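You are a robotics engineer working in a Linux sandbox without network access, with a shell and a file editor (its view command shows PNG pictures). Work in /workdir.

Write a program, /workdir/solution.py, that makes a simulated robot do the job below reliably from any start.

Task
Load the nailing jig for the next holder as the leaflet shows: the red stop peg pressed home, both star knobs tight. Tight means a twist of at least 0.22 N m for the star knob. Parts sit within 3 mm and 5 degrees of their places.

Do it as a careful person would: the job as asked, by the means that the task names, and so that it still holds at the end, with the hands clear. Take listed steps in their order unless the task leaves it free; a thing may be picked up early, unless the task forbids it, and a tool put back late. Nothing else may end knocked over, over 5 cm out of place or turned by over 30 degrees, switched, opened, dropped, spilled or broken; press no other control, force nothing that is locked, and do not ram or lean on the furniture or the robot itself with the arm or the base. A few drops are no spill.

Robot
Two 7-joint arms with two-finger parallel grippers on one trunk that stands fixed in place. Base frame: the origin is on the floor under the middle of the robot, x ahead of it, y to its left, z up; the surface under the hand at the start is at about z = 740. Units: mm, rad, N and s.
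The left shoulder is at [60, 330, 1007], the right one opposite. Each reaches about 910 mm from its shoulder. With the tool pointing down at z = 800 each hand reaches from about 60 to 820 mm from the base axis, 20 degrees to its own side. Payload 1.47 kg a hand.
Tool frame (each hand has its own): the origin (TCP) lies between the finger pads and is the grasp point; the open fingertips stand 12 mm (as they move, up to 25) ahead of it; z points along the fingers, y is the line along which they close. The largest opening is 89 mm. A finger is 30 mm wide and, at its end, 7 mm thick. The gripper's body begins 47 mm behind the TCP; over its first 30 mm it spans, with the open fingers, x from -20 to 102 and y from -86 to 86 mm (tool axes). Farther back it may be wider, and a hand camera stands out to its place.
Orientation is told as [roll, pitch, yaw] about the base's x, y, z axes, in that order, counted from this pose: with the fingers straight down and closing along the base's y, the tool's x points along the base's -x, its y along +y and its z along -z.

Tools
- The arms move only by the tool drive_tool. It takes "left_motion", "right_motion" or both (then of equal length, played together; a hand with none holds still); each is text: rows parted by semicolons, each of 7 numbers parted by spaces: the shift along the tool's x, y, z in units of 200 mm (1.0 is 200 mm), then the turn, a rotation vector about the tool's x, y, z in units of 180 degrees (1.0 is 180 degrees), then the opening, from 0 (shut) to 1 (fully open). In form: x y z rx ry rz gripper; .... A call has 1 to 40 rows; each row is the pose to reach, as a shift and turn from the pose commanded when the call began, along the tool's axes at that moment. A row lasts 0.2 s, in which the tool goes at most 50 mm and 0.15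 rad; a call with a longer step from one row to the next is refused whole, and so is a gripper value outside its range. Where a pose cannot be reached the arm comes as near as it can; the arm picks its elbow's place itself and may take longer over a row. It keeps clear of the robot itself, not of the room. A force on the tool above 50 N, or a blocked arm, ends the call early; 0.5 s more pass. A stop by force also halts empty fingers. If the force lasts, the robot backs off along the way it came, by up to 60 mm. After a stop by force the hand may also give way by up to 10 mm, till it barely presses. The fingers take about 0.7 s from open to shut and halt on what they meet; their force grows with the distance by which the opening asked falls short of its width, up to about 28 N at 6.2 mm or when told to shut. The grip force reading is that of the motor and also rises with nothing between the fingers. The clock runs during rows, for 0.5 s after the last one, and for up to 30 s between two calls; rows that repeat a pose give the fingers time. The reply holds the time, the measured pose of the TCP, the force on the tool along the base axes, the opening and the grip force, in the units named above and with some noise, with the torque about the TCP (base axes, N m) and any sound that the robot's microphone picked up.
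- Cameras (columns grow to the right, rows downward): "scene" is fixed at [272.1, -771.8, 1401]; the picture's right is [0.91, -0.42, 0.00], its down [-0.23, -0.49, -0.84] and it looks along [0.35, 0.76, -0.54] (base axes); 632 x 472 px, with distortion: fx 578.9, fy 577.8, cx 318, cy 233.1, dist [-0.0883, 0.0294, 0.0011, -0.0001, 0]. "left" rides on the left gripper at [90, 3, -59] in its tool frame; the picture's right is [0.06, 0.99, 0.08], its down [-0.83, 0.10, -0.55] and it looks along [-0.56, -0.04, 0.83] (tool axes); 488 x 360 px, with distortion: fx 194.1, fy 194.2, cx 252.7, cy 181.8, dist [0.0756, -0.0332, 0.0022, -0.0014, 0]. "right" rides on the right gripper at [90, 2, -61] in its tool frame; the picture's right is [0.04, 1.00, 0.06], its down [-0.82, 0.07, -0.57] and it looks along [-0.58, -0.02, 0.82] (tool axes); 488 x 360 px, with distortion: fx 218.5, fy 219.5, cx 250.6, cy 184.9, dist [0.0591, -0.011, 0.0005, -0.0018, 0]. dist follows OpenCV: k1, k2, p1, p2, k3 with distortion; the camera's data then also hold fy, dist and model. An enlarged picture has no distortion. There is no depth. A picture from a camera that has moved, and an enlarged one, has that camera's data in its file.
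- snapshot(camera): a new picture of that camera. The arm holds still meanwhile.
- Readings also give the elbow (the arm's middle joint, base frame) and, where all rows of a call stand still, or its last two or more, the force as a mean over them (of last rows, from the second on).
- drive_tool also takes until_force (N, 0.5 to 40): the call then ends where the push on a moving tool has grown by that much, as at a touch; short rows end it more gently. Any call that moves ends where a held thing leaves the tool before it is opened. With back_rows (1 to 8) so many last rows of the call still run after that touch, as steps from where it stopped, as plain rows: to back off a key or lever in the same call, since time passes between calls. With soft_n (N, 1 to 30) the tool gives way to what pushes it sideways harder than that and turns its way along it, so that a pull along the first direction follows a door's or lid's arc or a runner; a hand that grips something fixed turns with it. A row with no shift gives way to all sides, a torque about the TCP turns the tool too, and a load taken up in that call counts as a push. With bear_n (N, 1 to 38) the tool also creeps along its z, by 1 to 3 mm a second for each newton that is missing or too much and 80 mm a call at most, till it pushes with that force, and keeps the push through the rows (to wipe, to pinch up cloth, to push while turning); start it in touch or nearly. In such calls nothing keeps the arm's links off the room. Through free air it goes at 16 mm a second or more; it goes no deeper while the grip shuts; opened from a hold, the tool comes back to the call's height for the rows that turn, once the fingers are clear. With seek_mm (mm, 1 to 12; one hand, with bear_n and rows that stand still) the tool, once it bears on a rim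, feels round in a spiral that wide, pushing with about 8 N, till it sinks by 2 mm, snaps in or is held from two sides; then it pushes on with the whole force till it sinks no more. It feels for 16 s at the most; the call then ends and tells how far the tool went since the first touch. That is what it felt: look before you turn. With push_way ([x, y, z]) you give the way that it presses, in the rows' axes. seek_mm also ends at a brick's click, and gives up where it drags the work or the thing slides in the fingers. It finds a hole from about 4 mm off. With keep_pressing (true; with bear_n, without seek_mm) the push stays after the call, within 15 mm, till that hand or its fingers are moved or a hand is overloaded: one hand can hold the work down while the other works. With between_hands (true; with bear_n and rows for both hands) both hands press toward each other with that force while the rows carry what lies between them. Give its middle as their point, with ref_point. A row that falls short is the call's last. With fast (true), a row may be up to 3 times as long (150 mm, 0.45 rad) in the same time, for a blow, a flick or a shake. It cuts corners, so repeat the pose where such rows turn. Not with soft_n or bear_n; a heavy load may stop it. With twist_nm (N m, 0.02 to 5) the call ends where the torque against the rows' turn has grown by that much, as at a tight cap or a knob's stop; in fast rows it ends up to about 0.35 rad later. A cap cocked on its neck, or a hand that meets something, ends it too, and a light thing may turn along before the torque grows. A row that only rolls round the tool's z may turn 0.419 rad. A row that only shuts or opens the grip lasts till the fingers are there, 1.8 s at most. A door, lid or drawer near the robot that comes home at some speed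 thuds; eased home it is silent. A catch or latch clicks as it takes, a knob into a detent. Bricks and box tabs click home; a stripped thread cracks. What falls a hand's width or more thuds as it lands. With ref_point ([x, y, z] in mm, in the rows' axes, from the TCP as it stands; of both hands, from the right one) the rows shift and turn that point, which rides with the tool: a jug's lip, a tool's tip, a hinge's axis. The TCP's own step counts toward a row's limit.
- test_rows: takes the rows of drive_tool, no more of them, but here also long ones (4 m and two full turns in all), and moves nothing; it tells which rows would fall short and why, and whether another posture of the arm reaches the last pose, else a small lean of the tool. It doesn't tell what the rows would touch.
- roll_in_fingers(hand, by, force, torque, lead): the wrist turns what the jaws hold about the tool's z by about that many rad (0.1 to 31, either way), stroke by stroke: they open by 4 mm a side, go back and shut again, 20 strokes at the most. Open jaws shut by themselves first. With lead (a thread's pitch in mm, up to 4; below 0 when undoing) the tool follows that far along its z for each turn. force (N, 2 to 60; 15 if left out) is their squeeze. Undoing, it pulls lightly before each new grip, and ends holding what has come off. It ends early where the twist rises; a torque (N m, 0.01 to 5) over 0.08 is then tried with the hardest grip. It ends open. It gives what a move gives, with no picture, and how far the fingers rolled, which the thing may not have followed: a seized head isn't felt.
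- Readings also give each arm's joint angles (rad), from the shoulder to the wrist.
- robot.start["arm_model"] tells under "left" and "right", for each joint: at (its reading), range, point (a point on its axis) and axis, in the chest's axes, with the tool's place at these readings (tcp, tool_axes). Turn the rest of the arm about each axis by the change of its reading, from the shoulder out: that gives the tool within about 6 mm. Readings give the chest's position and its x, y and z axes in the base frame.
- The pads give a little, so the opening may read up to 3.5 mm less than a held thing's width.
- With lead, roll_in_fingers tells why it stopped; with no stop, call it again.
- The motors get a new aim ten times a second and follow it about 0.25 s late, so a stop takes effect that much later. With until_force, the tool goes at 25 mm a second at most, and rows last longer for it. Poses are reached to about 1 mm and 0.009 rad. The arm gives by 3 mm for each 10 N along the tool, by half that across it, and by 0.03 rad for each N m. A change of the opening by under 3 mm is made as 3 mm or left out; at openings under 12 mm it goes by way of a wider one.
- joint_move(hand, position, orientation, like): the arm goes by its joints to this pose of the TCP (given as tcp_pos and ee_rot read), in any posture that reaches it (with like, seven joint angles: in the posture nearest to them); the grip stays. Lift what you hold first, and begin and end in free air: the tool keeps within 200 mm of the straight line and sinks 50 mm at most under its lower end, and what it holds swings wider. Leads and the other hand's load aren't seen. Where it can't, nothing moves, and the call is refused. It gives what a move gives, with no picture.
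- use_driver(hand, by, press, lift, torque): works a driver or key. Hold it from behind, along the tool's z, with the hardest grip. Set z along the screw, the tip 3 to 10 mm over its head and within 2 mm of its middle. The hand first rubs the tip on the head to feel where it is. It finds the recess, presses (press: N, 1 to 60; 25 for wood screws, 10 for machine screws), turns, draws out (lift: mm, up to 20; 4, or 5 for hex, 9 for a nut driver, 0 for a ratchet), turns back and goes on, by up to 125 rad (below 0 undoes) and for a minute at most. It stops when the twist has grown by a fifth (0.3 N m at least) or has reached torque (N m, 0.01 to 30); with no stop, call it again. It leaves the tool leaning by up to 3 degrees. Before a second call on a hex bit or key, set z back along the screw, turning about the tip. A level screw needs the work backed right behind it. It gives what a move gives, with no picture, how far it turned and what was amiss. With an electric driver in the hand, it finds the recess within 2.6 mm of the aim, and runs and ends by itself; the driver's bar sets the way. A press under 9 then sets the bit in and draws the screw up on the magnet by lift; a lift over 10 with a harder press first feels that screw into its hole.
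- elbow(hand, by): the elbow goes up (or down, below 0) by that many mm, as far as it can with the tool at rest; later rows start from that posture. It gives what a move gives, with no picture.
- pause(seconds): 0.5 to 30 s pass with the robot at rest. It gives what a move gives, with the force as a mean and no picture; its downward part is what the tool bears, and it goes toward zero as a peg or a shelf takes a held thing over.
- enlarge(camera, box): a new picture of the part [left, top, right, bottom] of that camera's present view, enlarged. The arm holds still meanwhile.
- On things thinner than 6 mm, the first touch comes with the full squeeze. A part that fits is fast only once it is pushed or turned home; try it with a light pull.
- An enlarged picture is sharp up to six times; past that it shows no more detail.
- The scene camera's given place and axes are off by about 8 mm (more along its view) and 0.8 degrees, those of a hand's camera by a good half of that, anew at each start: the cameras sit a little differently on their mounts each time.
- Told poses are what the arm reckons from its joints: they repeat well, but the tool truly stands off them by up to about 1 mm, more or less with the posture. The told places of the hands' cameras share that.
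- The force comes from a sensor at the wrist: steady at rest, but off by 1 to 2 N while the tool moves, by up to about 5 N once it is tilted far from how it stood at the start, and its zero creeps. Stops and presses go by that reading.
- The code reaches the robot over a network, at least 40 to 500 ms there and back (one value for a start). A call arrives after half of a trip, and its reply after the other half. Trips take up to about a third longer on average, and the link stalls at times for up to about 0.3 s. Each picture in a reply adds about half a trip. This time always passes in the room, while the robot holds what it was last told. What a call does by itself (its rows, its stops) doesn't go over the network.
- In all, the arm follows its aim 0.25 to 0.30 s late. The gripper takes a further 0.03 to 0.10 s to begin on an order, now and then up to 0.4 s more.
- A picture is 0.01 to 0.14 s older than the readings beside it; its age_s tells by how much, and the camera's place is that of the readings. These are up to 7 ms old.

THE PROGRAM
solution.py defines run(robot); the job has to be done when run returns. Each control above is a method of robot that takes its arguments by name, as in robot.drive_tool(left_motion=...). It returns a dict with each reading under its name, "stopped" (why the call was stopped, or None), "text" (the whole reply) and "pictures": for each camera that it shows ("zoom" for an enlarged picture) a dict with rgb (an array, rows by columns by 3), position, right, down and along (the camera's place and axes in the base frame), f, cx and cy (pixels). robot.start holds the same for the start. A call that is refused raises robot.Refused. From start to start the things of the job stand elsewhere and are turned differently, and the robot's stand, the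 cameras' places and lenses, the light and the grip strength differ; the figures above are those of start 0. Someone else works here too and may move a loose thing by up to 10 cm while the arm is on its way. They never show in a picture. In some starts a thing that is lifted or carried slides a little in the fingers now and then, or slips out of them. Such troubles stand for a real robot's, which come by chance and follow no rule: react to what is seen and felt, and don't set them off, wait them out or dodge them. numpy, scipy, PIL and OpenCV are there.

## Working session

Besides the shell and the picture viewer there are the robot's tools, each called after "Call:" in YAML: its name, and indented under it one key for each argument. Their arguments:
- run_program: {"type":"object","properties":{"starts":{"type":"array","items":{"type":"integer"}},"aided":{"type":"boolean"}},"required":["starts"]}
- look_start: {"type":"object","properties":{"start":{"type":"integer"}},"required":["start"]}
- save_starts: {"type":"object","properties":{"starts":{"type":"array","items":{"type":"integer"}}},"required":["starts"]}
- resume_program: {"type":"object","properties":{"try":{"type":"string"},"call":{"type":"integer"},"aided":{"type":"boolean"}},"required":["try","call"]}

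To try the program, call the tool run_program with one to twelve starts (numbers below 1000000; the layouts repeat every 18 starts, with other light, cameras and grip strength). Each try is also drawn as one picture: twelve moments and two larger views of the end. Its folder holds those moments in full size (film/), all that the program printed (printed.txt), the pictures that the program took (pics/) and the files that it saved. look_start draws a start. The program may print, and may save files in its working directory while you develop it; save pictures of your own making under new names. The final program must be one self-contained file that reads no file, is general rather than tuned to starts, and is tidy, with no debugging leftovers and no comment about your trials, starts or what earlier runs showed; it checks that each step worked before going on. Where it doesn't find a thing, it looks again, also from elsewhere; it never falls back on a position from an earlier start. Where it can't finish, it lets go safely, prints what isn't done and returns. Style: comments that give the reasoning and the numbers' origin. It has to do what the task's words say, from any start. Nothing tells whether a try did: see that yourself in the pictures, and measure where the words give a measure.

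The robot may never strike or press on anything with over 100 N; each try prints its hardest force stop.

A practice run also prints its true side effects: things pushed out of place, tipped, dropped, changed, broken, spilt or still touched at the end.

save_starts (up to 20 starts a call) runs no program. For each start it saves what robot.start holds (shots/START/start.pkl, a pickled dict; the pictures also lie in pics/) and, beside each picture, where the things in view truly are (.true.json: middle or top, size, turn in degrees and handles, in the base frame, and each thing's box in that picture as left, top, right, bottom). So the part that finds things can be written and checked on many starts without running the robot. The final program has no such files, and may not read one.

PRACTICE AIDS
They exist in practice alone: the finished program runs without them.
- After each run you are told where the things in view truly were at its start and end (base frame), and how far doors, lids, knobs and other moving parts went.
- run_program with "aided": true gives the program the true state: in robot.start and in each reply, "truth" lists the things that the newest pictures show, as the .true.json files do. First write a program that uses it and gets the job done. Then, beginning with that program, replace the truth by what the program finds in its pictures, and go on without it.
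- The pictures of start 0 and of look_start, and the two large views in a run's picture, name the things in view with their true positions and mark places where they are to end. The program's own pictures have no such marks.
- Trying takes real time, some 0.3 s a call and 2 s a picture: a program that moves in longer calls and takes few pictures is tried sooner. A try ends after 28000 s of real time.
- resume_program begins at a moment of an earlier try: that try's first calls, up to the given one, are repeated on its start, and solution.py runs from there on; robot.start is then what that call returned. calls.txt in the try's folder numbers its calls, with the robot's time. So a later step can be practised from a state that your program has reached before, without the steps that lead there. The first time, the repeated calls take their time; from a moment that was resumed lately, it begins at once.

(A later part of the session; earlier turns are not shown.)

```bash
cd /workdir/dev; cat src/p2_shapes.py
```

```text
# --------------------------------------------------------------------------
# The things. Sizes are measured from enlarged pictures; all things share one scale, which is
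# found anew on the jig. Tapered parts have x toward the narrow end, and z up.
# --------------------------------------------------------------------------
UPRIGHT = frame(EX, EZ, -EY, [0, 0, 0])    # stands an outline up in the x-z plane
ACROSS = frame(EY, EZ, EX, [0, 0, 0])      # stands it up in the y-z plane
TAPER = 4.72                               # of the jig, core, face slat and guide, each side
PLATE_THICK = 18.3
STUD_X, STUD_TOP = 72.6, 96.2
PEG_HOLE = (0.0, -62.8)
SLAT_THICK = 7.55
SIDE_TOP = 73.35                           # the side slats' level edge, over the plate
SIDE_TAPER, SIDE_HALF, FACE_HALF = 3.6, 27.99, 41.89
CORE_BODY, CORE_TOP, CORE_HANDLE = 40.3, 59.0, 21.6
GUIDE_THICK, GUIDE_TOP, GUIDE_HANDLE = 6.0, 28.0, 18.0
KNOB_TOP = 17.1
PEG_TOP, PEG_HEAD, PEG_TIP = 84.1, 39.4, 13.0     # from its shoulder, which rests on the hole's rim
BLOCK_TOP = 21.8
SLOT_PITCH, SLOT_FLOOR = 45.47, 8.0


def side_frame(side):
    """Along the core's flank, on the far (+1) or the near (-1) side of the jig."""
    return shift(0, side * 33.75, 0) @ turn(EZ, -side * TAPER)


def jig_shape():
    """Origin: the middle of the plate's top; y runs toward the two pins."""
    shape = Shape().prism(oblong(125.87, 85.81), -PLATE_THICK, 0)
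    for x, y in oblong(111.05, 70.71):
        shape.mark(circle(3.09), shift(x, y, 0.3))
    shape.mark(circle(6.09), shift(*PEG_HOLE, 0))
    ramp = [(-75.73, 0), (78.23, 0), (78.23, 27.21), (-75.73, 7.82)]
    stop = [(-89.15, 0), (-75.67, 0), (-75.67, 17.94), (-78.02, 23.15), (-89.15, 23.15)]
    fence = np.array([(8.62, 0), (18.56, 0), (18.56, 38.34), (10.82, 38.34), (8.62, 34.2)])
    core_stop = np.array([(61.14, 0), (66.72, 0), (66.72, 9.07), (63.0, 9.07), (61.14, 5.87)])
    for s in (-1, 1):
        shape.prism(ramp, *sorted([0, -s * 8.75]), side_frame(s) @ UPRIGHT)
        shape.prism(stop, *sorted([s * 0.77, -s * 9.41]), side_frame(s) @ UPRIGHT)
        shape.prism((fence * (s, 1))[::s], -62.9, 62.16, side_frame(s) @ ACROSS)
        shape.prism((core_stop * (s, 1))[::s], -14.17, 14.17, UPRIGHT)
        shape.lathe([(3.85, 0), (3.85, STUD_TOP - 1.9), (3.02, STUD_TOP)], shift(s * STUD_X))
    for along in (-46.58, 44.5):
        shape.lathe([(3.98, 35.3), (3.98, 83.7), (1.5, 89.0)],
                    side_frame(1) @ shift(along, 12.94), round_rings=(0, 1))
    return shape


def tapered(length, width, degrees=TAPER):
    rise = np.tan(np.radians(degrees)) * length
    return mirrored([(-length, -width - rise), (length, -width + rise)])


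def add_handle(shape, length, width, low, high, radius):
    """A bar with rounded corners and top edges."""
    def ring(inset, z):
        arc = np.radians([0, 30, 60, 90])
        return level(np.concatenate([
            corner + (radius - inset) * np.c_[np.cos(arc + a), np.sin(arc + a)]
            for corner, a in zip(oblong(length - radius, width - radius),
                                 np.radians([180, 270, 0, 90]))]), z)
    rings = [ring(0, low)] + [ring(radius * i, high - radius * d) for i, d in
                              ((0, 1), (0.134, 0.5), (0.5, 0.134), (0.95, 0))]
    return shape.loft(rings, smooth=range(16), round_rings=(1, 2, 4))


def core_shape():
    rings = [level(tapered(60.52 - inset, 33.43 - inset), z)
             for inset, z in ((1.9, 0), (0, 3.5), (0, CORE_BODY - 4.1), (2.0, CORE_BODY))]
    return add_handle(Shape().loft(rings), 40.42, CORE_HANDLE / 2, CORE_BODY, CORE_TOP, 2.4)


def guide_shape():
    shape = Shape().prism(tapered(86.75, 41.5), 0, GUIDE_THICK)
    for s in (-1, 1):
        shape.mark(circle(4.62), shift(s * STUD_X, 0, GUIDE_THICK))
        for t in (-1, 1):
            shape.mark(circle(2.93), shift(s * 50.43, t * (37.59 - s * 4.15), GUIDE_THICK + 0.2))
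    return add_handle(shape, 24.0, GUIDE_HANDLE / 2, GUIDE_THICK, GUIDE_TOP, 3.0)


def slat_shape(length, width, degrees, ears, notch_x, notch_y):
    """A tapered board with a notch in each end; origin in its middle, z through its thickness."""
    (_, wide), (_, narrow) = tapered(length, width, degrees)[:2]
    outline = mirrored([(notch_x[0], -notch_y[0]), (-length, wide + ears[0]), (-length, wide),
                        (length, narrow), (length, narrow + ears[1]), (notch_x[1], -notch_y[1])])
    return Shape().prism(outline, -SLAT_THICK / 2, SLAT_THICK / 2)


def knob_shape():
    """Six lobes, one of them along x."""
    def star(inset, z):
        radius = 17.2 + 1.83 * np.cos(np.arange(72) * np.pi / 6) - inset
        return level(radius[:, None] * circle(1.0, 72), z)
    shape = Shape().loft([star(0, 5.6), star(0, KNOB_TOP - 1.2), star(0.8, KNOB_TOP)], smooth=True)
    return shape.mark(circle(4.36), shift(0, 0, KNOB_TOP)).lathe([(9.0, 0), (9.0, 5.6)])


def peg_shape():
    profile = [(9.06, 0), (9.06, 42.7), (PEG_HEAD / 2, 58.75), (PEG_HEAD / 2, 80.9), (17.3, PEG_TOP)]
    return Shape().lathe(profile, round_rings=(2,)).lathe([(6.0, -PEG_TIP), (6.0, 0)])


def rack_shape():
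    shape = Shape().prism(oblong(93.1, 65.69), 0, 23.6)
    for slot in (-1, 0, 1):
        shape.mark(oblong(83.04, 4.73), shift(0, slot * SLOT_PITCH, 23.6))
    return shape


def tip_ahead(opening):
    """How far the fingertips stand ahead of the TCP: each swings on a 55 mm link."""
    return 12.0 + np.sqrt(55.0 ** 2 - (opening / 2 - 8.935) ** 2) - 42.04


@lru_cache(maxsize=200)
def finger_shape(opening):
    """Pad, plate and rib of both fingers, in the tool frame."""
    def blade(width, end, radius):
        arc = np.radians([0, 30, 60, 90])
        corner = np.c_[width - radius * (1 - np.cos(arc)), end - radius * (1 - np.sin(arc))]
        return np.r_[[(-width, -44), (width, -44)], corner, corner[::-1] * (-1, 1)]
    shape = Shape()
    for half_turn in (0, 180):
        place = turn(EZ, half_turn) @ shift(0, -opening / 2, tip_ahead(opening)) @ UPRIGHT
        for outline, inner, outer in ((blade(14.57, -1.09, 2.7), 0, 1.97),
                                      (blade(15.89, 0, 3.6), 1.97, 6.88),
                                      (blade(7.93, -8.4, 4.75), 6.88, 10.76)):
            shape.prism(outline, inner, outer, place, smooth=range(2, 10))
    return shape


@lru_cache(maxsize=200)
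def hand_shape(opening):
    """Roughly the knuckles, the palm and the wrist."""
    root, half = tip_ahead(opening) - 38.0, opening / 2
    shape = Shape()
    for half_turn in (0, 180):
        knuckle = [(half, root), (half + 16, root), (half + 38, root - 24), (62, -80), (0, -80)]
        shape.prism(knuckle[::-1], -18, 18, turn(EZ, half_turn) @ ACROSS)
    return shape.prism(oblong(20, 36), -76, -47).prism(oblong(40, 56), -250, -76)


def camera_shape(x, y, z):
    """The hand's camera with its lens at this place, and the bracket that runs to the wrist."""
    outline = [(x + 14, z + 11), (x - 15, z - 6), (40, -150), (40, -190), (x + 38, z - 25)]
    return Shape().prism(outline, -18, 18, shift(0, y, 0) @ UPRIGHT)


SHAPES = {
    "jig": jig_shape(), "core": core_shape(), "guide": guide_shape(), "knob": knob_shape(),
    "peg": peg_shape(), "rack": rack_shape(),
    "leaflet": Shape().prism(oblong(210, 1), 0, 330),
    "block": Shape().prism(oblong(26.25, 26.25), 0, BLOCK_TOP),
    "side": slat_shape(76.69, SIDE_HALF, SIDE_TAPER, (3.5, 3.3), (-65.8, 65.8), (17.59, 10.29)),
    "face": slat_shape(79.65, FACE_HALF, TAPER, (5.5, 5.2), (-66.56, 65.91), (27.0, 16.2)),
}
```

```bash
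cd /workdir/dev; cat src/p3_vision.py
```

```text
# --------------------------------------------------------------------------
# Seeing. Colours change from start to start, so things are known by their edges alone.
# --------------------------------------------------------------------------
class Body:
    """A shape at a pose: in the base frame, or in the tool frame of the arm that carries it."""

    def __init__(self, shape, pose, scale=1.0, arm=None):
        self.shape, self.pose, self.scale, self.arm = shape, pose, scale, arm
        self.play = spread(2.5, 2)         # how far off the pose may be when it is next looked at
        self.racked = False

    def surface(self, spacing):
        return apply(self.pose, self.shape.surface(spacing) * self.scale)

    def matrix(self, view):
        """From the shape's own coordinates to those of the view's camera."""
        if self.arm is view.arm:
            T = inv(view.arm.mount @ view.arm.fix) @ self.pose
        else:
            T = inv(view.camera) @ (view.tools[self.arm] @ self.pose if self.arm else self.pose)
        return T @ np.diag([self.scale] * 3 + [1.0])


class Outlook:
    """What a hand's camera has before it, with the hands as they stand now."""

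    def __init__(self, arm, arms):
        self.arm, self.told = arm, arm.tool @ arm.mount
        self.tools = {other: other.tool for other in arms}
        self.slack = np.eye(4)             # how far the arm truly stood off its told pose
        self.f, self.centre = arm.lens["f"], np.array([arm.lens["cx"], arm.lens["cy"]])
        self.size = np.array(arm.lens["rgb"].shape[1::-1])
        self.fingers = Body(finger_shape(arm.opening), np.eye(4), arm=arm)
        self.screens = [Body(hand_shape(other.opening), np.eye(4), arm=other) for other in arms]
        self.screens += [Body(finger_shape(other.opening), np.eye(4), arm=other)
                         for other in arms if other is not arm]

    @property
    def camera(self):
        return self.told @ self.slack @ self.arm.fix

    def project(self, q):
        return self.centre + self.f * q[..., :2] / np.maximum(q[..., 2:], 1.0)

    def visible(self, body, others, spacing):
        """The body's edge points that show: in its own frame, the camera's, and the picture's."""
        samples, T = body.shape.samples(spacing), body.matrix(self)
        q = apply(T, samples["point"])
        at = self.project(q)
        along = samples["along"] @ T[:3, :3].T
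        along = along[:, :2] - q[:, :2] / np.maximum(q[:, 2:], 1.0) * along[:, 2:]
        shown = np.flatnonzero(
            faces_us(samples, q @ T[:3, :3]) & (q[:, 2] > 20) & (np.linalg.norm(along, axis=1) > 0.25)
            & np.all((at > 4) & (at < self.size - 5), axis=1))
        cover = dict.fromkeys([body, self.fingers, *others, *self.screens])
        faces = np.concatenate([apply(b.matrix(self), b.shape.triangles()) for b in cover])
        shown = shown[~hidden(q[shown], faces)]
        return samples["point"][shown], q[shown], at[shown], unit(along[shown])


class View(Outlook):
    """An enlarged picture; those have no distortion."""

    def __init__(self, arm, arms, picture):
        super().__init__(arm, arms)
        self.told = camera_pose(picture)
        self.f, self.centre = picture["f"], np.array([picture["cx"], picture["cy"]])
        self.rgb = np.asarray(picture["rgb"])
        self.size = np.array(self.rgb.shape[1::-1])
        # The square root evens out contrast and grain between bright and dark parts.
        self.image = cv2.GaussianBlur(np.sqrt(255.0 * (self.rgb.astype(np.float32) + 4)), (0, 0), 0.8)
        self.grain = float(np.median(np.linalg.norm(self.image[2:] - self.image[:-2], axis=2))) / 2

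    def without(self, bodies):
        """The image with these bodies and the hands blanked out."""
        mask = np.zeros(self.image.shape[:2], np.uint8)
        for body in (*bodies, self.fingers, *self.screens):
            faces = apply(body.matrix(self), body.shape.triangles())
            for face in self.project(faces[faces[..., 2].min(1) > 10]):
                cv2.fillConvexPoly(mask, np.round(face).astype(np.int32), 1)
        return np.where(mask[..., None], np.float32(np.nan), self.image)

    def edges_near(self, at, along, reach):
        """Colour steps across each edge point, within reach px: their offsets and strengths 0..1."""
        normal = np.c_[-along[:, 1], along[:, 0]]
        offsets = np.arange(-reach - 2.0, reach + 2.5)
        profile = 0.0
        for aside in (-2, 0, 2):
            grid = ((at + aside * along)[:, None] + offsets[:, None] * normal[:, None]).astype(np.float32)
            profile += cv2.remap(self.image, grid, None, cv2.INTER_CUBIC, borderMode=cv2.BORDER_REPLICATE)
        slope = np.linalg.norm(profile[:, 2:] - profile[:, :-2], axis=2) / 6
        before, peak, after = slope[:, :-2], slope[:, 1:-1], slope[:, 2:]
        strength = np.clip((peak - 1.2 * self.grain) / (4 * self.grain + 4), 0, 1)
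        strength *= (peak > before) & (peak >= after)
        place = offsets[2:-2] + 0.5 * (before - after) / np.minimum(before - 2 * peak + after, -1e-6)
        return normal, place, strength


def faces_us(samples, rays):
    """An edge shows if one of its faces does; on a rounded surface, if just one does."""
    front = np.einsum("nkj,nj->nk", samples["normals"], rays) < 0
    return np.where(samples["smooth"], front[:, 0] != front[:, 1], front.any(1))


def hidden(points, faces):
    """Which points (camera frame) lie more than 0.8 mm behind one of the triangles."""
    normal = np.cross(faces[:, 1] - faces[:, 0], faces[:, 2] - faces[:, 0])
    faces = faces[(normal * faces[:, 0]).sum(1) < -1e-3]
    if not len(faces) or not len(points):
        return np.zeros(len(points), bool)
    solve = np.linalg.inv(faces.transpose(0, 2, 1)).astype(np.float32)
    a, b, c = (points.astype(np.float32) @ solve[:, i].T for i in range(3))
    behind = a + b + c > 1 + 0.8 / np.linalg.norm(points, axis=1, keepdims=True)
    return ((a >= 0) & (b >= 0) & (c >= 0) & behind).any(1)


def spread(mm, degrees):
    """How uncertain a pose is, along and about its own axes."""
    return np.r_[np.ones(3) * mm, np.radians(np.ones(3) * degrees)]


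def gliding(body, normal, mm, degrees):
    """The spread of a body that may slide on a plane and turn on it: on the table, between pads."""
    across = np.abs(normal @ body.pose[:3, :3]) > 0.7
    return spread(np.where(across, 0.7, mm), np.where(across, degrees, 0.6))


def fit(views, free, others=(), reaches=(3, 2, 1.2, 0.8), calibrate=False, spacing=1.5):
    """Move the free bodies {body: spread} until their edges lie on those of the pictures.

    Others only hide them. Reaches tell, round by round, how many mm away an edge is looked for.
    The first view's told pose counts as true. With calibrate, the first body's scale and the
    cameras' places on the hands are fitted too, helped by the fingers, whose place is known.
    """
    bodies, arms = list(free), list(dict.fromkeys(view.arm for view in views))
    stands = {}
    for view in views:
        stands.setdefault((view.arm, *np.round(view.told[:3, 3] / 8)), []).append(view)
    stands = list(stands.values())
    # Told poses are good to about 0.5 mm; the camera's mount to 5 mm (more along its view)
    # and 0.5 degrees.
    prior = np.concatenate([free[body] for body in bodies]
                           + [spread(0.5, 0.08) if k else spread(1e-4, 1e-5) for k in range(len(stands))]
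                           + [part * (1.0 if calibrate else 1e-5)
                              for part in [spread([5, 5, 10], 0.5)] * len(arms) + [np.array([0.05])]])
    mounts = 6 * (len(bodies) + len(stands))
    total = np.zeros(len(prior))
    for reach in reaches:
        rows, places, strengths = [], [], []
        for k, stand in enumerate(stands):
            for view in stand:
                for i, body in enumerate(bodies + [view.fingers] * calibrate):
                    own, q, at, along = view.visible(body, [*bodies, *others], spacing)
                    if len(q) < 4:
                        continue
                    mm = np.median(q[:, 2]) / view.f
                    normal, place, strength = view.edges_near(at, along, int(max(3, reach / mm + 1)))
                    # How far an edge moves across itself, in mm, when its point moves.
                    pull = np.c_[normal, -(normal * q[:, :2]).sum(1) / q[:, 2]] * view.f * mm / q[:, 2:]
                    by_camera = -np.c_[pull, np.cross(q, pull)]
                    J = np.zeros((len(q), len(prior)))
                    J[:, mounts + 6 * arms.index(view.arm):][:, :6] = by_camera
                    if body.arm is not view.arm:
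                        J[:, 6 * (len(bodies) + k):][:, :6] = by_camera
                    if i < len(bodies):
                        pull = pull @ body.matrix(view)[:3, :3]
                        J[:, 6 * i:][:, :6] = np.c_[pull / body.scale, np.cross(own, pull)]
                        J[:, -1] = (pull * own).sum(1) * (i == 0)
                    best = np.argsort(-strength * np.exp(-0.5 * (place * mm / reach) ** 2), axis=1)[:, :3]
                    rows.append(J)
                    places.append(np.take_along_axis(place, best, 1) * mm)
                    strengths.append(np.take_along_axis(strength, best, 1))
        if not rows:
            return
        J, places, strengths = (np.concatenate(v) for v in (rows, places, strengths))
        step, every = np.zeros(len(prior)), np.arange(len(J))
        for width in np.geomspace(reach / 2, reach / 5, 6):
            # Each point takes its likeliest edge; far ones count less as the width shrinks.
            misses = places - (J @ step)[:, None]
            weights = strengths / (1 + (misses / width) ** 2) ** 2
            pick = weights.argmax(1)
            weight = weights[every, pick] * spacing / (15 * width ** 2)   # 15 mm of edge err alike
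            step += np.linalg.solve((J.T * weight) @ J + np.diag(prior ** -2.0),
                                    J.T @ (weight * misses[every, pick]) - (total + step) / prior ** 2)
        total += step
        for i, body in enumerate(bodies):
            body.pose = body.pose @ step_of(step[6 * i:])
        for k, stand in enumerate(stands):
            for view in stand:
                view.slack = view.slack @ step_of(step[6 * (len(bodies) + k):])
        if calibrate:
            bodies[0].scale *= 1 + step[-1]
            for k, arm in enumerate(arms):
                arm.fix = arm.fix @ step_of(step[mounts + 6 * k:])


def support(views, body, others=(), spacing=1.5):
    """How well the pictures bear a body out, 0..1: the edge strength found on its edges, less
    what is found beside them, as on any grained surface."""
    found, count = 0.0, 0
    for view in views:
        _, q, at, along = view.visible(body, others, spacing)
        if len(q):
            near = np.maximum(0.35 * view.f / q[:, 2:], 0.8)
            _, place, strength = view.edges_near(at, along, int(4 * near.max() + 1))
            on = (strength * (np.abs(place) < near)).max(1)
            beside = (strength * (np.abs(np.abs(place) - 3.5 * near) < near / 2)).max(1)
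            found, count = found + np.sum(on - 0.5 * beside), count + len(q)
    return found / (count + 20.0 / spacing)      # a mere 20 mm of edge prove little


def edge_field(image):
    """Per pixel a complex number: twice the direction of the colour step, its strength 0..1."""
    gx, gy = (np.nan_to_num(cv2.Sobel(image, -1, *d) / 8) for d in ((1, 0), (0, 1)))
    double = ((gx * gx - gy * gy).sum(2) + 2j * (gx * gy).sum(2)).astype(np.complex64)
    size = np.sqrt(np.abs(double))
    return double / (size * (size + 3.0) + 1e-6)


def agreement(field, heading):
    """Strength times cos^8 of the angle to an edge of this heading (rad), less its mean."""
    size = np.abs(field) + 1e-6
    cosine = (field * np.exp(-2j * np.asarray(heading)).astype(np.complex64)).real / size
    return size * ((0.5 - 0.5 * cosine) ** 4 - 0.27)


def grid(ranges, cell):
    """All shifts along x, y, z within +- ranges, about cell mm apart."""
    axes = [np.linspace(-r, r, 2 * int(round(r / c)) + 1) for r, c in zip(ranges, np.ones(3) * cell)]
    poses = np.tile(np.eye(4), (np.prod([len(a) for a in axes]), 1, 1))
    poses[:, :3, 3] = np.stack(np.meshgrid(*axes), -1).reshape(-1, 3)
    return poses


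def scan(views, body, moves, others=(), cell=1.5, count=4):
    """The best few of many poses body.pose @ move, by the edges that they meet."""
    scores = np.zeros(len(moves))
    for view in views:
        own, q, _, along = view.visible(body, others, 2.0)
        if len(q) < 4:
            continue
        thin = slice(None, None, len(q) // 150 + 1)
        shrink = min(1.0, np.median(q[:, 2]) / view.f / (0.7 * cell))
        field = edge_field(cv2.resize(view.image, None, fx=shrink, fy=shrink, interpolation=cv2.INTER_AREA))
        T = body.matrix(view) @ np.diag([1 / body.scale] * 3 + [1.0]) @ moves
        q = (own[thin] * body.scale) @ T[:, :3, :3].transpose(0, 2, 1) + T[:, None, :3, 3]
        at = np.floor((view.project(q) + 0.5) * shrink).astype(int)
        inside = np.all((at >= 0) & (at < field.shape[::-1]), axis=2)
        met = field[at[..., 1] * inside, at[..., 0] * inside] * inside
        scores += agreement(met, np.arctan2(along[thin, 1], along[thin, 0])).sum(1) * thin.step
    corners = body.shape.corners() @ moves[:, :3, :3].transpose(0, 2, 1) + moves[:, None, :3, 3]
    found = []
    for _ in range(count):
        best = scores.argmax()
        found.append(body.pose @ moves[best])
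        scores[np.abs(corners - corners[best]).max((1, 2)) < 1.7 * cell] = -np.inf
    return found


def choose(views, body, poses, uncertain, others=(), reaches=(2.5, 1.5, 1.0, 0.7)):
    """Fit the body from each of these poses and keep the one borne out best; gives its support."""
    results = []
    for pose in poses:
        body.pose = pose
        for view in views:
            view.slack = np.eye(4)
        fit(views, {body: uncertain}, others, reaches)
        results.append((support(views, body, others), body.pose, [view.slack for view in views]))
    best, body.pose, slacks = max(results, key=lambda result: result[0])
    for view, slack in zip(views, slacks):
        view.slack = slack
    return best


def search(view, body, yaws, low, high, count, known=()):
    """The best count places for a body that lies as it does, anywhere between two corners (x, y).

    The edges that it shows from above are slid over top views of the picture, one top view for
    each height, and score where they meet edges of the same direction.
    """
    cell, bins = 2.0, 12
    rest = body.pose @ np.diag([body.scale] * 3 + [1.0])
    rest[:2, 3] = 0.0
    samples = body.shape.samples(2.0)
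    points, along = apply(rest, samples["point"]), unit(samples["along"] @ rest[:3, :3].T)
    eye = np.array([0.0, 0.0, rest[2, 3] + 400.0])
    shown = np.flatnonzero(faces_us(samples, (points - eye) @ rest[:3, :3]) & (np.abs(along[:, 2]) < 0.3))
    shown = shown[~hidden(points[shown] - eye, apply(rest, body.shape.triangles()) - eye)]
    shown = shown[::len(shown) // 200 + 1]
    points, along = points[shown], along[shown]
    rim = int(np.linalg.norm(points[:, :2], axis=1).max() / cell) + 2
    nx, ny = ((np.asarray(high) - low) / cell).astype(int) + 1
    spots = np.array([points[:, :2] @ turn(EZ, yaw)[:2, :2].T for yaw in yaws]) / cell
    spots = np.round(spots).astype(int) + rim
    headings = np.degrees(np.arctan2(along[:, 1], along[:, 0])) + np.asarray(yaws)[:, None]
    headings = np.round(headings * bins / 180).astype(int) % bins
    heights = np.round(points[:, 2] / 3)
    lens = np.array([[view.f, 0, view.centre[0]], [0, view.f, view.centre[1]], [0, 0, 1]])
    image = view.without(known)
    # Short edges count as much as long ones, or any long straight line would score well.
    lengthwise = np.abs(along[:, 0]) > np.abs(along[:, 1])
    weights = np.where(lengthwise, 0.5 / max(lengthwise.sum(), 1), 0.5 / max((~lengthwise).sum(), 1))
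    scores = np.zeros((len(yaws), ny, nx), np.float32)
    for height in np.unique(heights):
        layer = np.flatnonzero(heights == height)
        corner = np.r_[np.asarray(low) - rim * cell, points[layer, 2].mean(), 1.0]
        warp = lens @ (inv(view.camera) @ np.c_[[cell, 0, 0, 0], [0, cell, 0, 0], corner])[:3]
        top = cv2.warpPerspective(image, warp, (nx + 2 * rim, ny + 2 * rim), borderValue=[np.nan] * 3,
                                  flags=cv2.INTER_LINEAR | cv2.WARP_INVERSE_MAP)
        field = edge_field(top)
        answers = [agreement(field, np.pi * k / bins) for k in range(bins)]
        for score, spot, heading in zip(scores, spots[:, layer], headings[:, layer]):
            for (x, y), k, weight in zip(spot, heading, weights[layer]):
                cv2.scaleAdd(answers[k][y:y + ny, x:x + nx], weight, score, score)
    found = []
    for _ in range(count):
        k, y, x = np.unravel_index(scores.argmax(), scores.shape)
        pose = turn(EZ, yaws[k]) @ body.pose
        pose[:2, 3] = np.asarray(low) + cell * np.array([x, y])
        found.append((scores[k, y, x], pose))
        alike = np.abs(wrap(np.asarray(yaws) - yaws[k])) < 40
        scores[alike, max(y - 5, 0):y + 6, max(x - 5, 0):x + 6] = -np.inf
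    return found
```

```bash
cd /workdir/dev; cat src/p4_arm.py; cat src/p5_plan.py
```

```text
# --------------------------------------------------------------------------
# The arms
# --------------------------------------------------------------------------
DOWN = np.diag([-1.0, 1.0, -1.0, 1.0])     # the tool at roll = pitch = yaw = 0
WIDEST = 88.8                              # what the opening reads when fully open
OVER_ALL = 135.0                           # the studs, the tallest things, end 115 mm over the table


class Trouble(Exception):
    """A step did not work out; the job then looks at how things are and tries again."""


def pointing_down(x, y, z, yaw):
    return shift(x, y, z) @ turn(EZ, yaw) @ DOWN


def camera_pose(picture):
    axes = Rotation.from_matrix(np.c_[picture["right"], picture["down"], picture["along"]])
    return frame(*axes.as_matrix().T, picture["position"])


class Arm:
    """One arm, its gripper and its camera; readings is shared and always the newest."""

    def __init__(self, robot, readings, side):
        self.robot, self.readings, self.side = robot, readings, side
        self.sign = 1 if side == "left" else -1
        self.model = readings["arm_model"][side]
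        self.chest = frame(*np.array(readings["chest axes"]), readings["chest position"])
        self.shoulder = apply(self.chest, self.model["point"][0])
        self.asked = WIDEST
        self.load = None                   # the body in the fingers
        self.fix = np.eye(4)               # the true camera in the frame of the told one
        self.lens = self.call("snapshot", camera=side)["pictures"][side]
        self.mount = inv(self.tool) @ camera_pose(self.lens)
        self.camera = camera_shape(*self.mount[:3, 3])
        self.aim = self.tool               # the pose last commanded, as far as it is known

    def call(self, name, **arguments):
        reply = getattr(self.robot, name)(**arguments)
        self.readings.update(reply)
        return reply

    def read(self, name):
        return np.array(self.readings[self.side + "_" + name], float)

    @property
    def tool(self):
        rotation = Rotation.from_euler("xyz", self.read("ee_rot")).as_matrix()
        return frame(*rotation.T, self.read("tcp_pos")) @ DOWN

    @property
    def opening(self):
        return float(self.read("opening"))

    def outline(self, opening):
        """Points on the fingers, and on the rest of the hand, in the tool frame."""
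        opening = round(2 * opening) / 2
        return (finger_shape(opening).surface(2.5),
                np.r_[hand_shape(opening).surface(6.0), self.camera.surface(6.0)])

    def chain(self, joints):
        """The tool's pose and a point and the direction of each joint's axis."""
        T, points, axes = self.chest, [], []
        for q, at, point, axis in zip(joints, *(self.model[k] for k in ("at", "point", "axis"))):
            point, axis = np.array(point), unit(np.array(axis))
            points.append(apply(T, point))
            axes.append(T[:3, :3] @ axis)
            T = T @ shift(*point) @ turn(axis, np.degrees(q - at)) @ shift(*-point)
        return T @ frame(*self.model["tool_axes"], self.model["tcp"]), np.array(points), np.array(axes)

    def posture(self, goal):
        """The plain posture at this pose, or None: joint 3 at zero, so that the elbow stays over
        the line from shoulder to wrist. Left to itself the elbow drifts out toward the wall."""
        hub = apply(goal, [0.0, 0.0, -250.0]) - self.shoulder
        bearing = np.arctan2(hub[1], hub[0])
        # Start from the tool pointing down, and lean it over to the goal in a few steps.
        lean = np.cross(-EZ, goal[:3, 2])
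        lean = unit(lean) * np.radians(angle(-EZ, goal[:3, 2]))
        upright = step_of(np.r_[0, 0, 0, -lean]) @ goal
        roll = wrap(self.sign * (yaw_of(upright @ DOWN) - np.degrees(bearing)) - 180.0)
        joints = np.array([-self.sign * bearing, 0.3, 0.0, 1.5, 0.0, 1.3, np.radians(roll)])
        for share in np.minimum(np.arange(40) / 12.0, 1.0):
            aim = step_of(np.r_[0, 0, 0, lean * share]) @ upright
            aim[:3, 3] = self.shoulder + hub + 250.0 * aim[:3, 2]
            tool, points, axes = self.chain(joints)
            error = np.r_[(aim - tool)[:3, 3] / 300.0, six_of(aim @ inv(tool))[3:]]
            if share == 1.0 and np.linalg.norm(error) < 1e-3:
                joints[6] = np.radians(wrap(np.degrees(joints[6])))
                low, high = np.array(self.model["range"]).T
                return joints if np.all((joints > low + 0.1) & (joints < high - 0.1)) else None
            J = np.r_[np.cross(axes, tool[:3, 3] - points).T / 300.0, axes.T]
            J[:, 2] = 0.0
            step = J.T @ np.linalg.solve(J @ J.T + 1e-4 * np.eye(6), error)
            joints += step * min(1.0, 0.3 / np.abs(step).max())
        return None

    def drive(self, poses, **stops):
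        """Rows count from the commanded pose, which is not told. It is reckoned along, and drawn
        a little toward the measured pose, which strays from it by some 0.5 mm at each move."""
        back, grip = inv(self.aim), np.clip(self.asked / WIDEST, 0.0, 1.0)
        steps = [six_of(back @ pose) / np.repeat([200.0, np.pi], 3) for pose in poses]
        rows = ";".join(" ".join("%.5f" % v for v in (*step, grip)) for step in steps)
        reply = self.call("drive_tool", **{self.side + "_motion": rows}, **stops)
        miss = six_of(inv(poses[-1]) @ self.tool)
        lost = reply["stopped"] or np.abs(miss / spread(2.5, 1.5)).max() > 1
        self.aim = self.tool if lost else poses[-1] @ step_of(0.25 * miss)
        if self.load and self.asked == 0 and self.opening < 3:
            raise Trouble("the part has slipped out")
        return reply

    def go(self, goal, speed=30.0, **stops):
        """Go straight, at most speed mm a row, gently at both ends; False if the arm was stopped."""
        six = six_of(inv(self.aim) @ goal)
        # The sine profile's longest step is pi / 2 of the mean; a row may turn by 0.15 rad.
        count = np.pi / 2 * max(np.linalg.norm(six[:3]) / speed, np.linalg.norm(six[3:]) / 0.12)
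        count = int(np.clip(np.ceil(count), 1, 40))
        shares = 0.5 - 0.5 * np.cos(np.arange(1, count + 1) * np.pi / count)
        return not self.drive([self.aim @ step_of(six * share) for share in shares], **stops)["stopped"]

    def feel(self, goal, force, speed=1.5):
        """Creep straight on; True at a touch. The arm stops 0.25 s late, which at 1.5 mm a row
        is 2 mm or 6 N more."""
        six = six_of(inv(self.aim) @ goal)
        count = int(np.clip(np.ceil(np.linalg.norm(six[:3]) / speed), 1, 40))
        path = [self.aim @ step_of(six * k / count) for k in range(1, count + 1)]
        return bool(self.drive(path, until_force=force)["stopped"])

    def swing(self, goal, splits=3):
        """Go by the joints, through free air, into the plain posture at the goal."""
        joints = self.posture(goal)
        if joints is None:
            raise Trouble("a pose is out of the %s arm's reach" % self.side)
        angles = Rotation.from_matrix((goal @ DOWN)[:3, :3]).as_euler("xyz")
        try:
            reply = self.call("joint_move", hand=self.side, position=goal[:3, 3].tolist(),
                              orientation=angles.tolist(), like=joints.tolist())
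        except self.robot.Refused as refusal:
            if not splits:
                raise Trouble("the %s arm was refused: %s" % (self.side, refusal))
            # A long way may be refused where its halves are not.
            self.swing(self.chain((self.read("joint angles") + joints) / 2)[0], splits - 1)
            return self.swing(goal, splits - 1)
        self.aim = self.tool if reply["stopped"] else goal
        if reply["stopped"]:
            raise Trouble("the %s arm was stopped: %s" % (self.side, reply["stopped"]))

    def rest_force(self):
        """The force as a mean over rows that stand still."""
        self.drive([self.aim] * 3)
        return self.read("ft_force")

    def open_to(self, opening):
        self.asked = min(opening, WIDEST)
        self.drive([self.aim] * 2)

    def boxes(self, points, margin, count):
        """Up to count boxes of the picture that show these points and margin mm around them."""
        lens, size = self.lens, np.array(self.lens["rgb"].shape[1::-1])
        q = apply(inv(self.tool @ self.mount @ self.fix), points).reshape(-1, 3)
        depth = np.maximum(q[:, 2:], 20.0)
        at, rim = np.array([lens["cx"], lens["cy"]]) + lens["f"] * q[:, :2] / depth, lens["f"] * margin / depth
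        low, high = np.clip(at - rim, 0, size), np.clip(at + rim, 0, size)

        def share(group):
            return (high[group].max(0) - low[group].min(0)) / size
        groups = [np.arange(len(at))]
        # Halve the largest box again and again; a picture is sharp up to six times.
        while len(groups) < count and share(groups[-1]).max() > 0.2:
            group = groups.pop()
            along = at[group, share(group).argmax()]
            first = along <= (along.min() + along.max()) / 2
            groups = sorted(groups + [g for g in (group[first], group[~first]) if len(g)],
                            key=lambda g: share(g).max())
            if first.all():
                break
        for group in groups:
            half = size / 2 * np.clip(share(group).max(), 1 / 6, 1.0)
            middle = np.clip((low[group].min(0) + high[group].max(0)) / 2, half, size - half)
            yield [int(round(v)) for v in (*(middle - half), *(middle + half))]


# --------------------------------------------------------------------------
# The leaflet, and ways to bring a part to its seat
# --------------------------------------------------------------------------
def side_seat(side):
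    return side_frame(side) @ shift(-0.4, side * 4.2, 45.42) @ turn(EY, -SIDE_TAPER) @ UPRIGHT


# Seats are in the jig's frame. From hover mm above its seat, clear of what guides it, a part goes
# down by touch, until the force; it is in if it stops at most short mm above the seat.
Part = namedtuple("Part", "name kind seat hover force short")
GUIDE_LEVEL = SIDE_TOP + SLAT_THICK + 1.2  # the slats' edges are not quite level
PARTS = [
    Part("core", "core", np.eye(4), 42, 10, 2.5),
    Part("far side slat", "side", side_seat(1), 38, 5, 2.5),
    Part("near side slat", "side", side_seat(-1), 38, 5, 2.5),
    Part("face slat", "face", shift(0, 0, SIDE_TOP + SLAT_THICK / 2 + 0.4), 20, 5, 2.5),
    Part("stop peg", "peg", shift(*PEG_HOLE, 0), 17, 8, 9.0),
    Part("nail guide", "guide", shift(0, 0, GUIDE_LEVEL), 18, 6, 2.5),
    Part("left knob", "knob", shift(-STUD_X, 0, GUIDE_LEVEL + GUIDE_THICK), 13, 4, 9.5),
    Part("right knob", "knob", shift(STUD_X, 0, GUIDE_LEVEL + GUIDE_THICK), 13, 4, 9.5),
]

# The turns that leave a part looking the same.
TURNS = {
    "core": [np.eye(4)], "guide": [np.eye(4)],
    "side": [np.eye(4), turn(EX, 180)], "face": [np.eye(4), turn(EX, 180)],
    "knob": [turn(EZ, yaw) for yaw in range(0, 360, 60)],
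    "peg": [turn(EZ, yaw) for yaw in range(0, 360, 30)],
}

STEEPEST = 62.0                            # a hand tilted further would lie on the table
Grip = namedtuple("Grip", "cost tool width")       # the tool's pose in the part's frame
Way = namedtuple("Way", "arm grip pose opening")   # the part's pose, and the opening to come and go


def back(tool, distance):
    return tool @ shift(0, 0, -distance)


def pinches(kind, s):
    """Where the fingertips may stand on a part of scale s: (cost, place, width).

    The place's z points to the hand, and the fingers close along its y. Deep pinches near the
    middle cost least; the dear ones serve a part that has fallen over.
    """
    below, flank = turn(EX, 180), turn(EX, -90)

    def across(half, taper, x):
        """A tapered part meets the pads at their edge, 14.6 mm from their middle."""
        return 2 * (half * s - np.tan(np.radians(taper)) * (x - 14.6))

    if kind in ("core", "guide"):
        base, length, width = (CORE_BODY, 80.8, CORE_HANDLE) if kind == "core" else (GUIDE_THICK, 48, GUIDE_HANDLE)
        for up in (3.5, 6, 8.5, 11):
            yield 3 + up / 5, shift(0, 0, base * s + up) @ turn(EZ, 90), length * s
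            for x in (0, -18, 18) if kind == "core" else (0,):
                yield up / 5 + abs(x) / 12, shift(x, 0, base * s + up), width * s
    if kind == "core":
        for x in (-42, 0, 42):
            yield 4, below @ shift(x, 0, -20), across(33.43, TAPER, x)
            for side in (-1, 1):
                ledge = shift(x, side * (33.43 * s - 13), CORE_BODY * s / 2) @ turn(EX, -side * 90)
                yield 4, turn(EZ, -side * TAPER) @ ledge, CORE_BODY * s
    if kind == "guide":
        for x in (25, 45):
            yield 4 + x / 25, below @ shift(x, 0, -9), across(41.5, TAPER, x)
    if kind in ("side", "face"):
        half, taper = (SIDE_HALF, SIDE_TAPER) if kind == "side" else (FACE_HALF, TAPER)
        for x in (0, -22, 22, -48, 48):
            for depth in (22, 17, 12):
                place = turn(EZ, -taper) @ shift(x, half * s - depth, 0) @ flank
                yield abs(x) / 25 + (22 - depth) / 8, place, SLAT_THICK * s
        for x in (0, 10, 14, 18, 22, -45, 45, 64):
            width = across(half, taper, x)
            for cost, beyond in ((0, 2), (1, -1.5)):
                place = shift(x, 0, -SLAT_THICK * s / 2 - beyond)
                yield cost + (x / 28) ** 2 + max(0, width - 81) / 1.5, place, width
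    if kind == "peg":
        yield 0, shift(0, 0, (PEG_TOP - 24) * s), PEG_HEAD * s
        yield 4, shift(0, 0, 22 * s) @ turn(EY, 90) @ shift(0, 0, -8), 18.1 * s
    if kind == "knob":
        for yaw, width in ((0, 35.5), (-10, 37), (10, 37), (-20, 37.8), (20, 37.8), (30, 38)):
            for x, up in ((0, 4), (-5, 4), (5, 4), (0, 9.5)):
                yield abs(yaw) / 6 + abs(x) / 4 + (up - 4) / 2, turn(EZ, yaw) @ shift(x, 0, up), width * s
        yield 4, below @ shift(0, 0, -3.6), 18 * s


@lru_cache(maxsize=None)
def grips_on(kind, scale):
    """Each pinch with the camera to either side and the wrist leaning in the pads' plane: that
    gains reach, and lets two hands hold one part. A knob is to be turned, so it is held straight."""
    leans = (0,) if kind == "knob" else (0, -10, 10, -20, 20, -30, 30, 45, 60)
    return [Grip(cost, back(alike @ place @ turn(EZ, side) @ DOWN @ turn(EY, lean), tip_ahead(width)), width)
            for cost, place, width in pinches(kind, scale) if width < WIDEST - 4
            for alike in TURNS[kind] for side in (0, 180) for lean in leans]


def tilt_of(tool):
    return angle(tool[:3, 2], -EZ)


def strain(arm, tool):
    """What speaks against a pose: a tilted tool, a stretched arm, and a wrist far from the roll
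    that has the camera on the robot's side and most of a turn to the right left."""
    x, y, _ = back(tool, 250)[:3, 3] - arm.shoulder
    roll = wrap(yaw_of(tool @ DOWN) - np.degrees(np.arctan2(y, x)) + 45)
    tilt = tilt_of(tool) / 22
    return tilt + tilt ** 2 + max(0.0, np.hypot(x, y) - 600) / 70 + abs(roll) / 180


class Obstacles:
    def __init__(self, points, floor=-np.inf):
        self.tree, self.floor = cKDTree(points, balanced_tree=False), floor

    def miss(self, points, gap):
        if points[:, 2].min() < self.floor + gap - 0.5:
            return False
        near = points[np.all((points > self.tree.mins - gap) & (points < self.tree.maxes + gap), axis=1)]
        return not len(near) or self.tree.query(near, distance_upper_bound=gap)[0].min() >= gap

    def let_by(self, arm, tool, opening, gaps=(1.5, 5.0)):
        """The fingers' shape is known well, that of the rest of the hand only roughly."""
        return all(self.miss(apply(tool, points), gap) for points, gap in zip(arm.outline(opening), gaps))


class Ways:
    """How the hands can take a part and bring it to its seat, among the things that stand about."""

    def __init__(self, arms, part, jig, things, table, whim):
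        self.arms, self.table = arms, table
        self.room = Obstacles(np.concatenate([thing.surface(1.5) for thing in things]), table)
        self.own = Obstacles(SHAPES[part.kind].surface(1.0) * jig.scale)
        self.seats = [jig.pose @ scaled(part.seat, jig.scale) @ alike for alike in TURNS[part.kind]]
        lowest = apply(part.seat, SHAPES[part.kind].corners())[:, 2].min()
        self.rise = max(part.hover, (STUD_TOP - lowest) * jig.scale + 6)     # clear of the studs
        # Whim shuffles grips of about equal cost, so that a new try may go another way.
        self.grips = [grip._replace(cost=grip.cost + whim()) for grip in grips_on(part.kind, jig.scale)]

    def access(self, arm, grip, pose, rise):
        """The way to hold the part at this pose, if the open hand can get there along its fingers
        and the shut one can go straight up."""
        tool = pose @ grip.tool
        if tilt_of(tool) > STEEPEST or not all(self.room.let_by(arm, raised(tool, h), grip.width)
                                               for h in (0, 15, 30, 50, 80)):
            return None
        opening = self.opening(arm, grip, lambda tool, opening: self.room.let_by(arm, pose @ tool, opening))
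        if opening and all(arm.posture(p) is not None for p in (raised(tool, rise), back(tool, 40), tool)):
            return Way(arm, grip, pose, opening)
        return None

    def opening(self, arm, grip, lets_by):
        """The widest opening that passes. Shutting fingers also move ahead, into the part."""
        nearly_shut = min(grip.width + 6, WIDEST)
        if lets_by(grip.tool, nearly_shut) and self.own.let_by(arm, grip.tool, nearly_shut):
            for opening in np.minimum(grip.width + np.array([24, 16, 10]), WIDEST):
                if all(lets_by(tool, opening) and self.own.let_by(arm, tool, opening)
                       for tool in (back(grip.tool, d) for d in (0, 12, 25, 45))):
                    return opening
        return None

    def seat_cost(self, arm, grip):
        return min((strain(arm, seat @ grip.tool) for seat in self.seats
                    if tilt_of(seat @ grip.tool) < STEEPEST), default=np.inf)

    def placing(self, arm, grip):
        seats = sorted(self.seats, key=lambda seat: strain(arm, seat @ grip.tool))
        return next(filter(None, (self.access(arm, grip, seat, self.rise) for seat in seats)), None)

    @lru_cache(maxsize=2)
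    def last_grips(self, arm):
        """The best few grips with which this arm can seat the part, and what they cost."""
        costs = [(grip.cost + self.seat_cost(arm, grip), grip) for grip in self.grips]
        costs = sorted((option for option in costs if option[0] < np.inf), key=lambda option: option[0])
        return list(islice((option for option in costs if self.placing(arm, option[1])), 60))

    def passing(self, giver, held, limit=np.inf):
        """The cheapest way, below the limit, in which the other hand can take the part over in
        the air and then seat it: (cost, way)."""
        taker = self.arms[giver is self.arms[0]]
        hand = Obstacles(apply(held.tool, np.concatenate(giver.outline(held.width))))
        # Two arms disagree by up to 3 mm, and the part may slide: a narrow gap costs extra.
        options = [(cost + extra + (angle(held.tool[:3, 2], grip.tool[:3, 2]) / 70) ** 2, gap, grip)
                   for cost, grip in self.last_grips(taker) for extra, gap in ((0, 16.0), (5, 4.0))]
        for cost, gap, grip in sorted(options, key=lambda option: option[0]):
            opening = cost < limit and self.opening(
                taker, grip, lambda tool, opening: hand.let_by(taker, tool, opening, (gap, gap + 6)))
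            pose = self.meeting(giver, held, taker, grip) if opening else None
            if pose is not None:
                return cost, Way(taker, grip, pose, opening)
        return np.inf, None

    def meeting(self, giver, held, taker, grip):
        """A pose of the part between the arms at which each hand comes from its own side."""
        options = []
        for tilt, bearing, roll in product(range(0, 91, 15), (0, -30, 30), range(0, 360, 15)):
            giving = turn(EZ, bearing) @ turn(EX, -giver.sign * tilt) @ pointing_down(0, 0, 0, roll)
            taking = giving @ inv(held.tool) @ grip.tool
            if taking[2, 2] < 0.05 and taking[1, 2] * taker.sign < 0.05:
                cost = tilt ** 2 + tilt_of(taking) ** 2 + (40 * taking[0, 2]) ** 2 + bearing ** 2
                options.append((cost, giving @ inv(held.tool)))
        points = np.r_[self.own.tree.data, apply(held.tool, np.concatenate(giver.outline(held.width))),
                       apply(grip.tool, np.concatenate(taker.outline(WIDEST)))]
        for _, pose in sorted(options, key=lambda option: option[0])[:25]:
            pose[:3, 3] = 540.0, 0.0, 0.0
            pose = raised(pose, self.table + OVER_ALL - apply(pose, points)[:, 2].min())
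            if all(arm.posture(back(pose @ tool, d)) is not None
                   for arm, tool in ((giver, held.tool), (taker, grip.tool)) for d in (0, 110)):
                return pose
        return None

    def picking(self, pose):
        """The best way to take the part: one that leads straight to the seat, else by way of the
        other hand, else any, so that it can be laid down where it is easier to take."""
        options = sorted(((grip.cost + strain(arm, pose @ grip.tool), arm, grip) for arm in self.arms
                          for grip in self.grips if tilt_of(pose @ grip.tool) < STEEPEST),
                         key=lambda option: option[0])
        direct = [(cost + self.seat_cost(arm, grip), arm, grip) for cost, arm, grip in options]
        for cost, arm, grip in sorted(direct, key=lambda option: option[0]):
            way = cost < np.inf and self.access(arm, grip, pose, 40)
            if way and self.placing(arm, grip):
                return way
        best, least = None, np.inf
        ways = ((cost, self.access(arm, grip, pose, 40)) for cost, arm, grip in options)
        for cost, way in islice((option for option in ways if option[1]), 60):
            total = cost + self.passing(way.arm, way.grip, least - cost)[0]
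            if best is None or total < least:
                best, least = way, total
        return best
```

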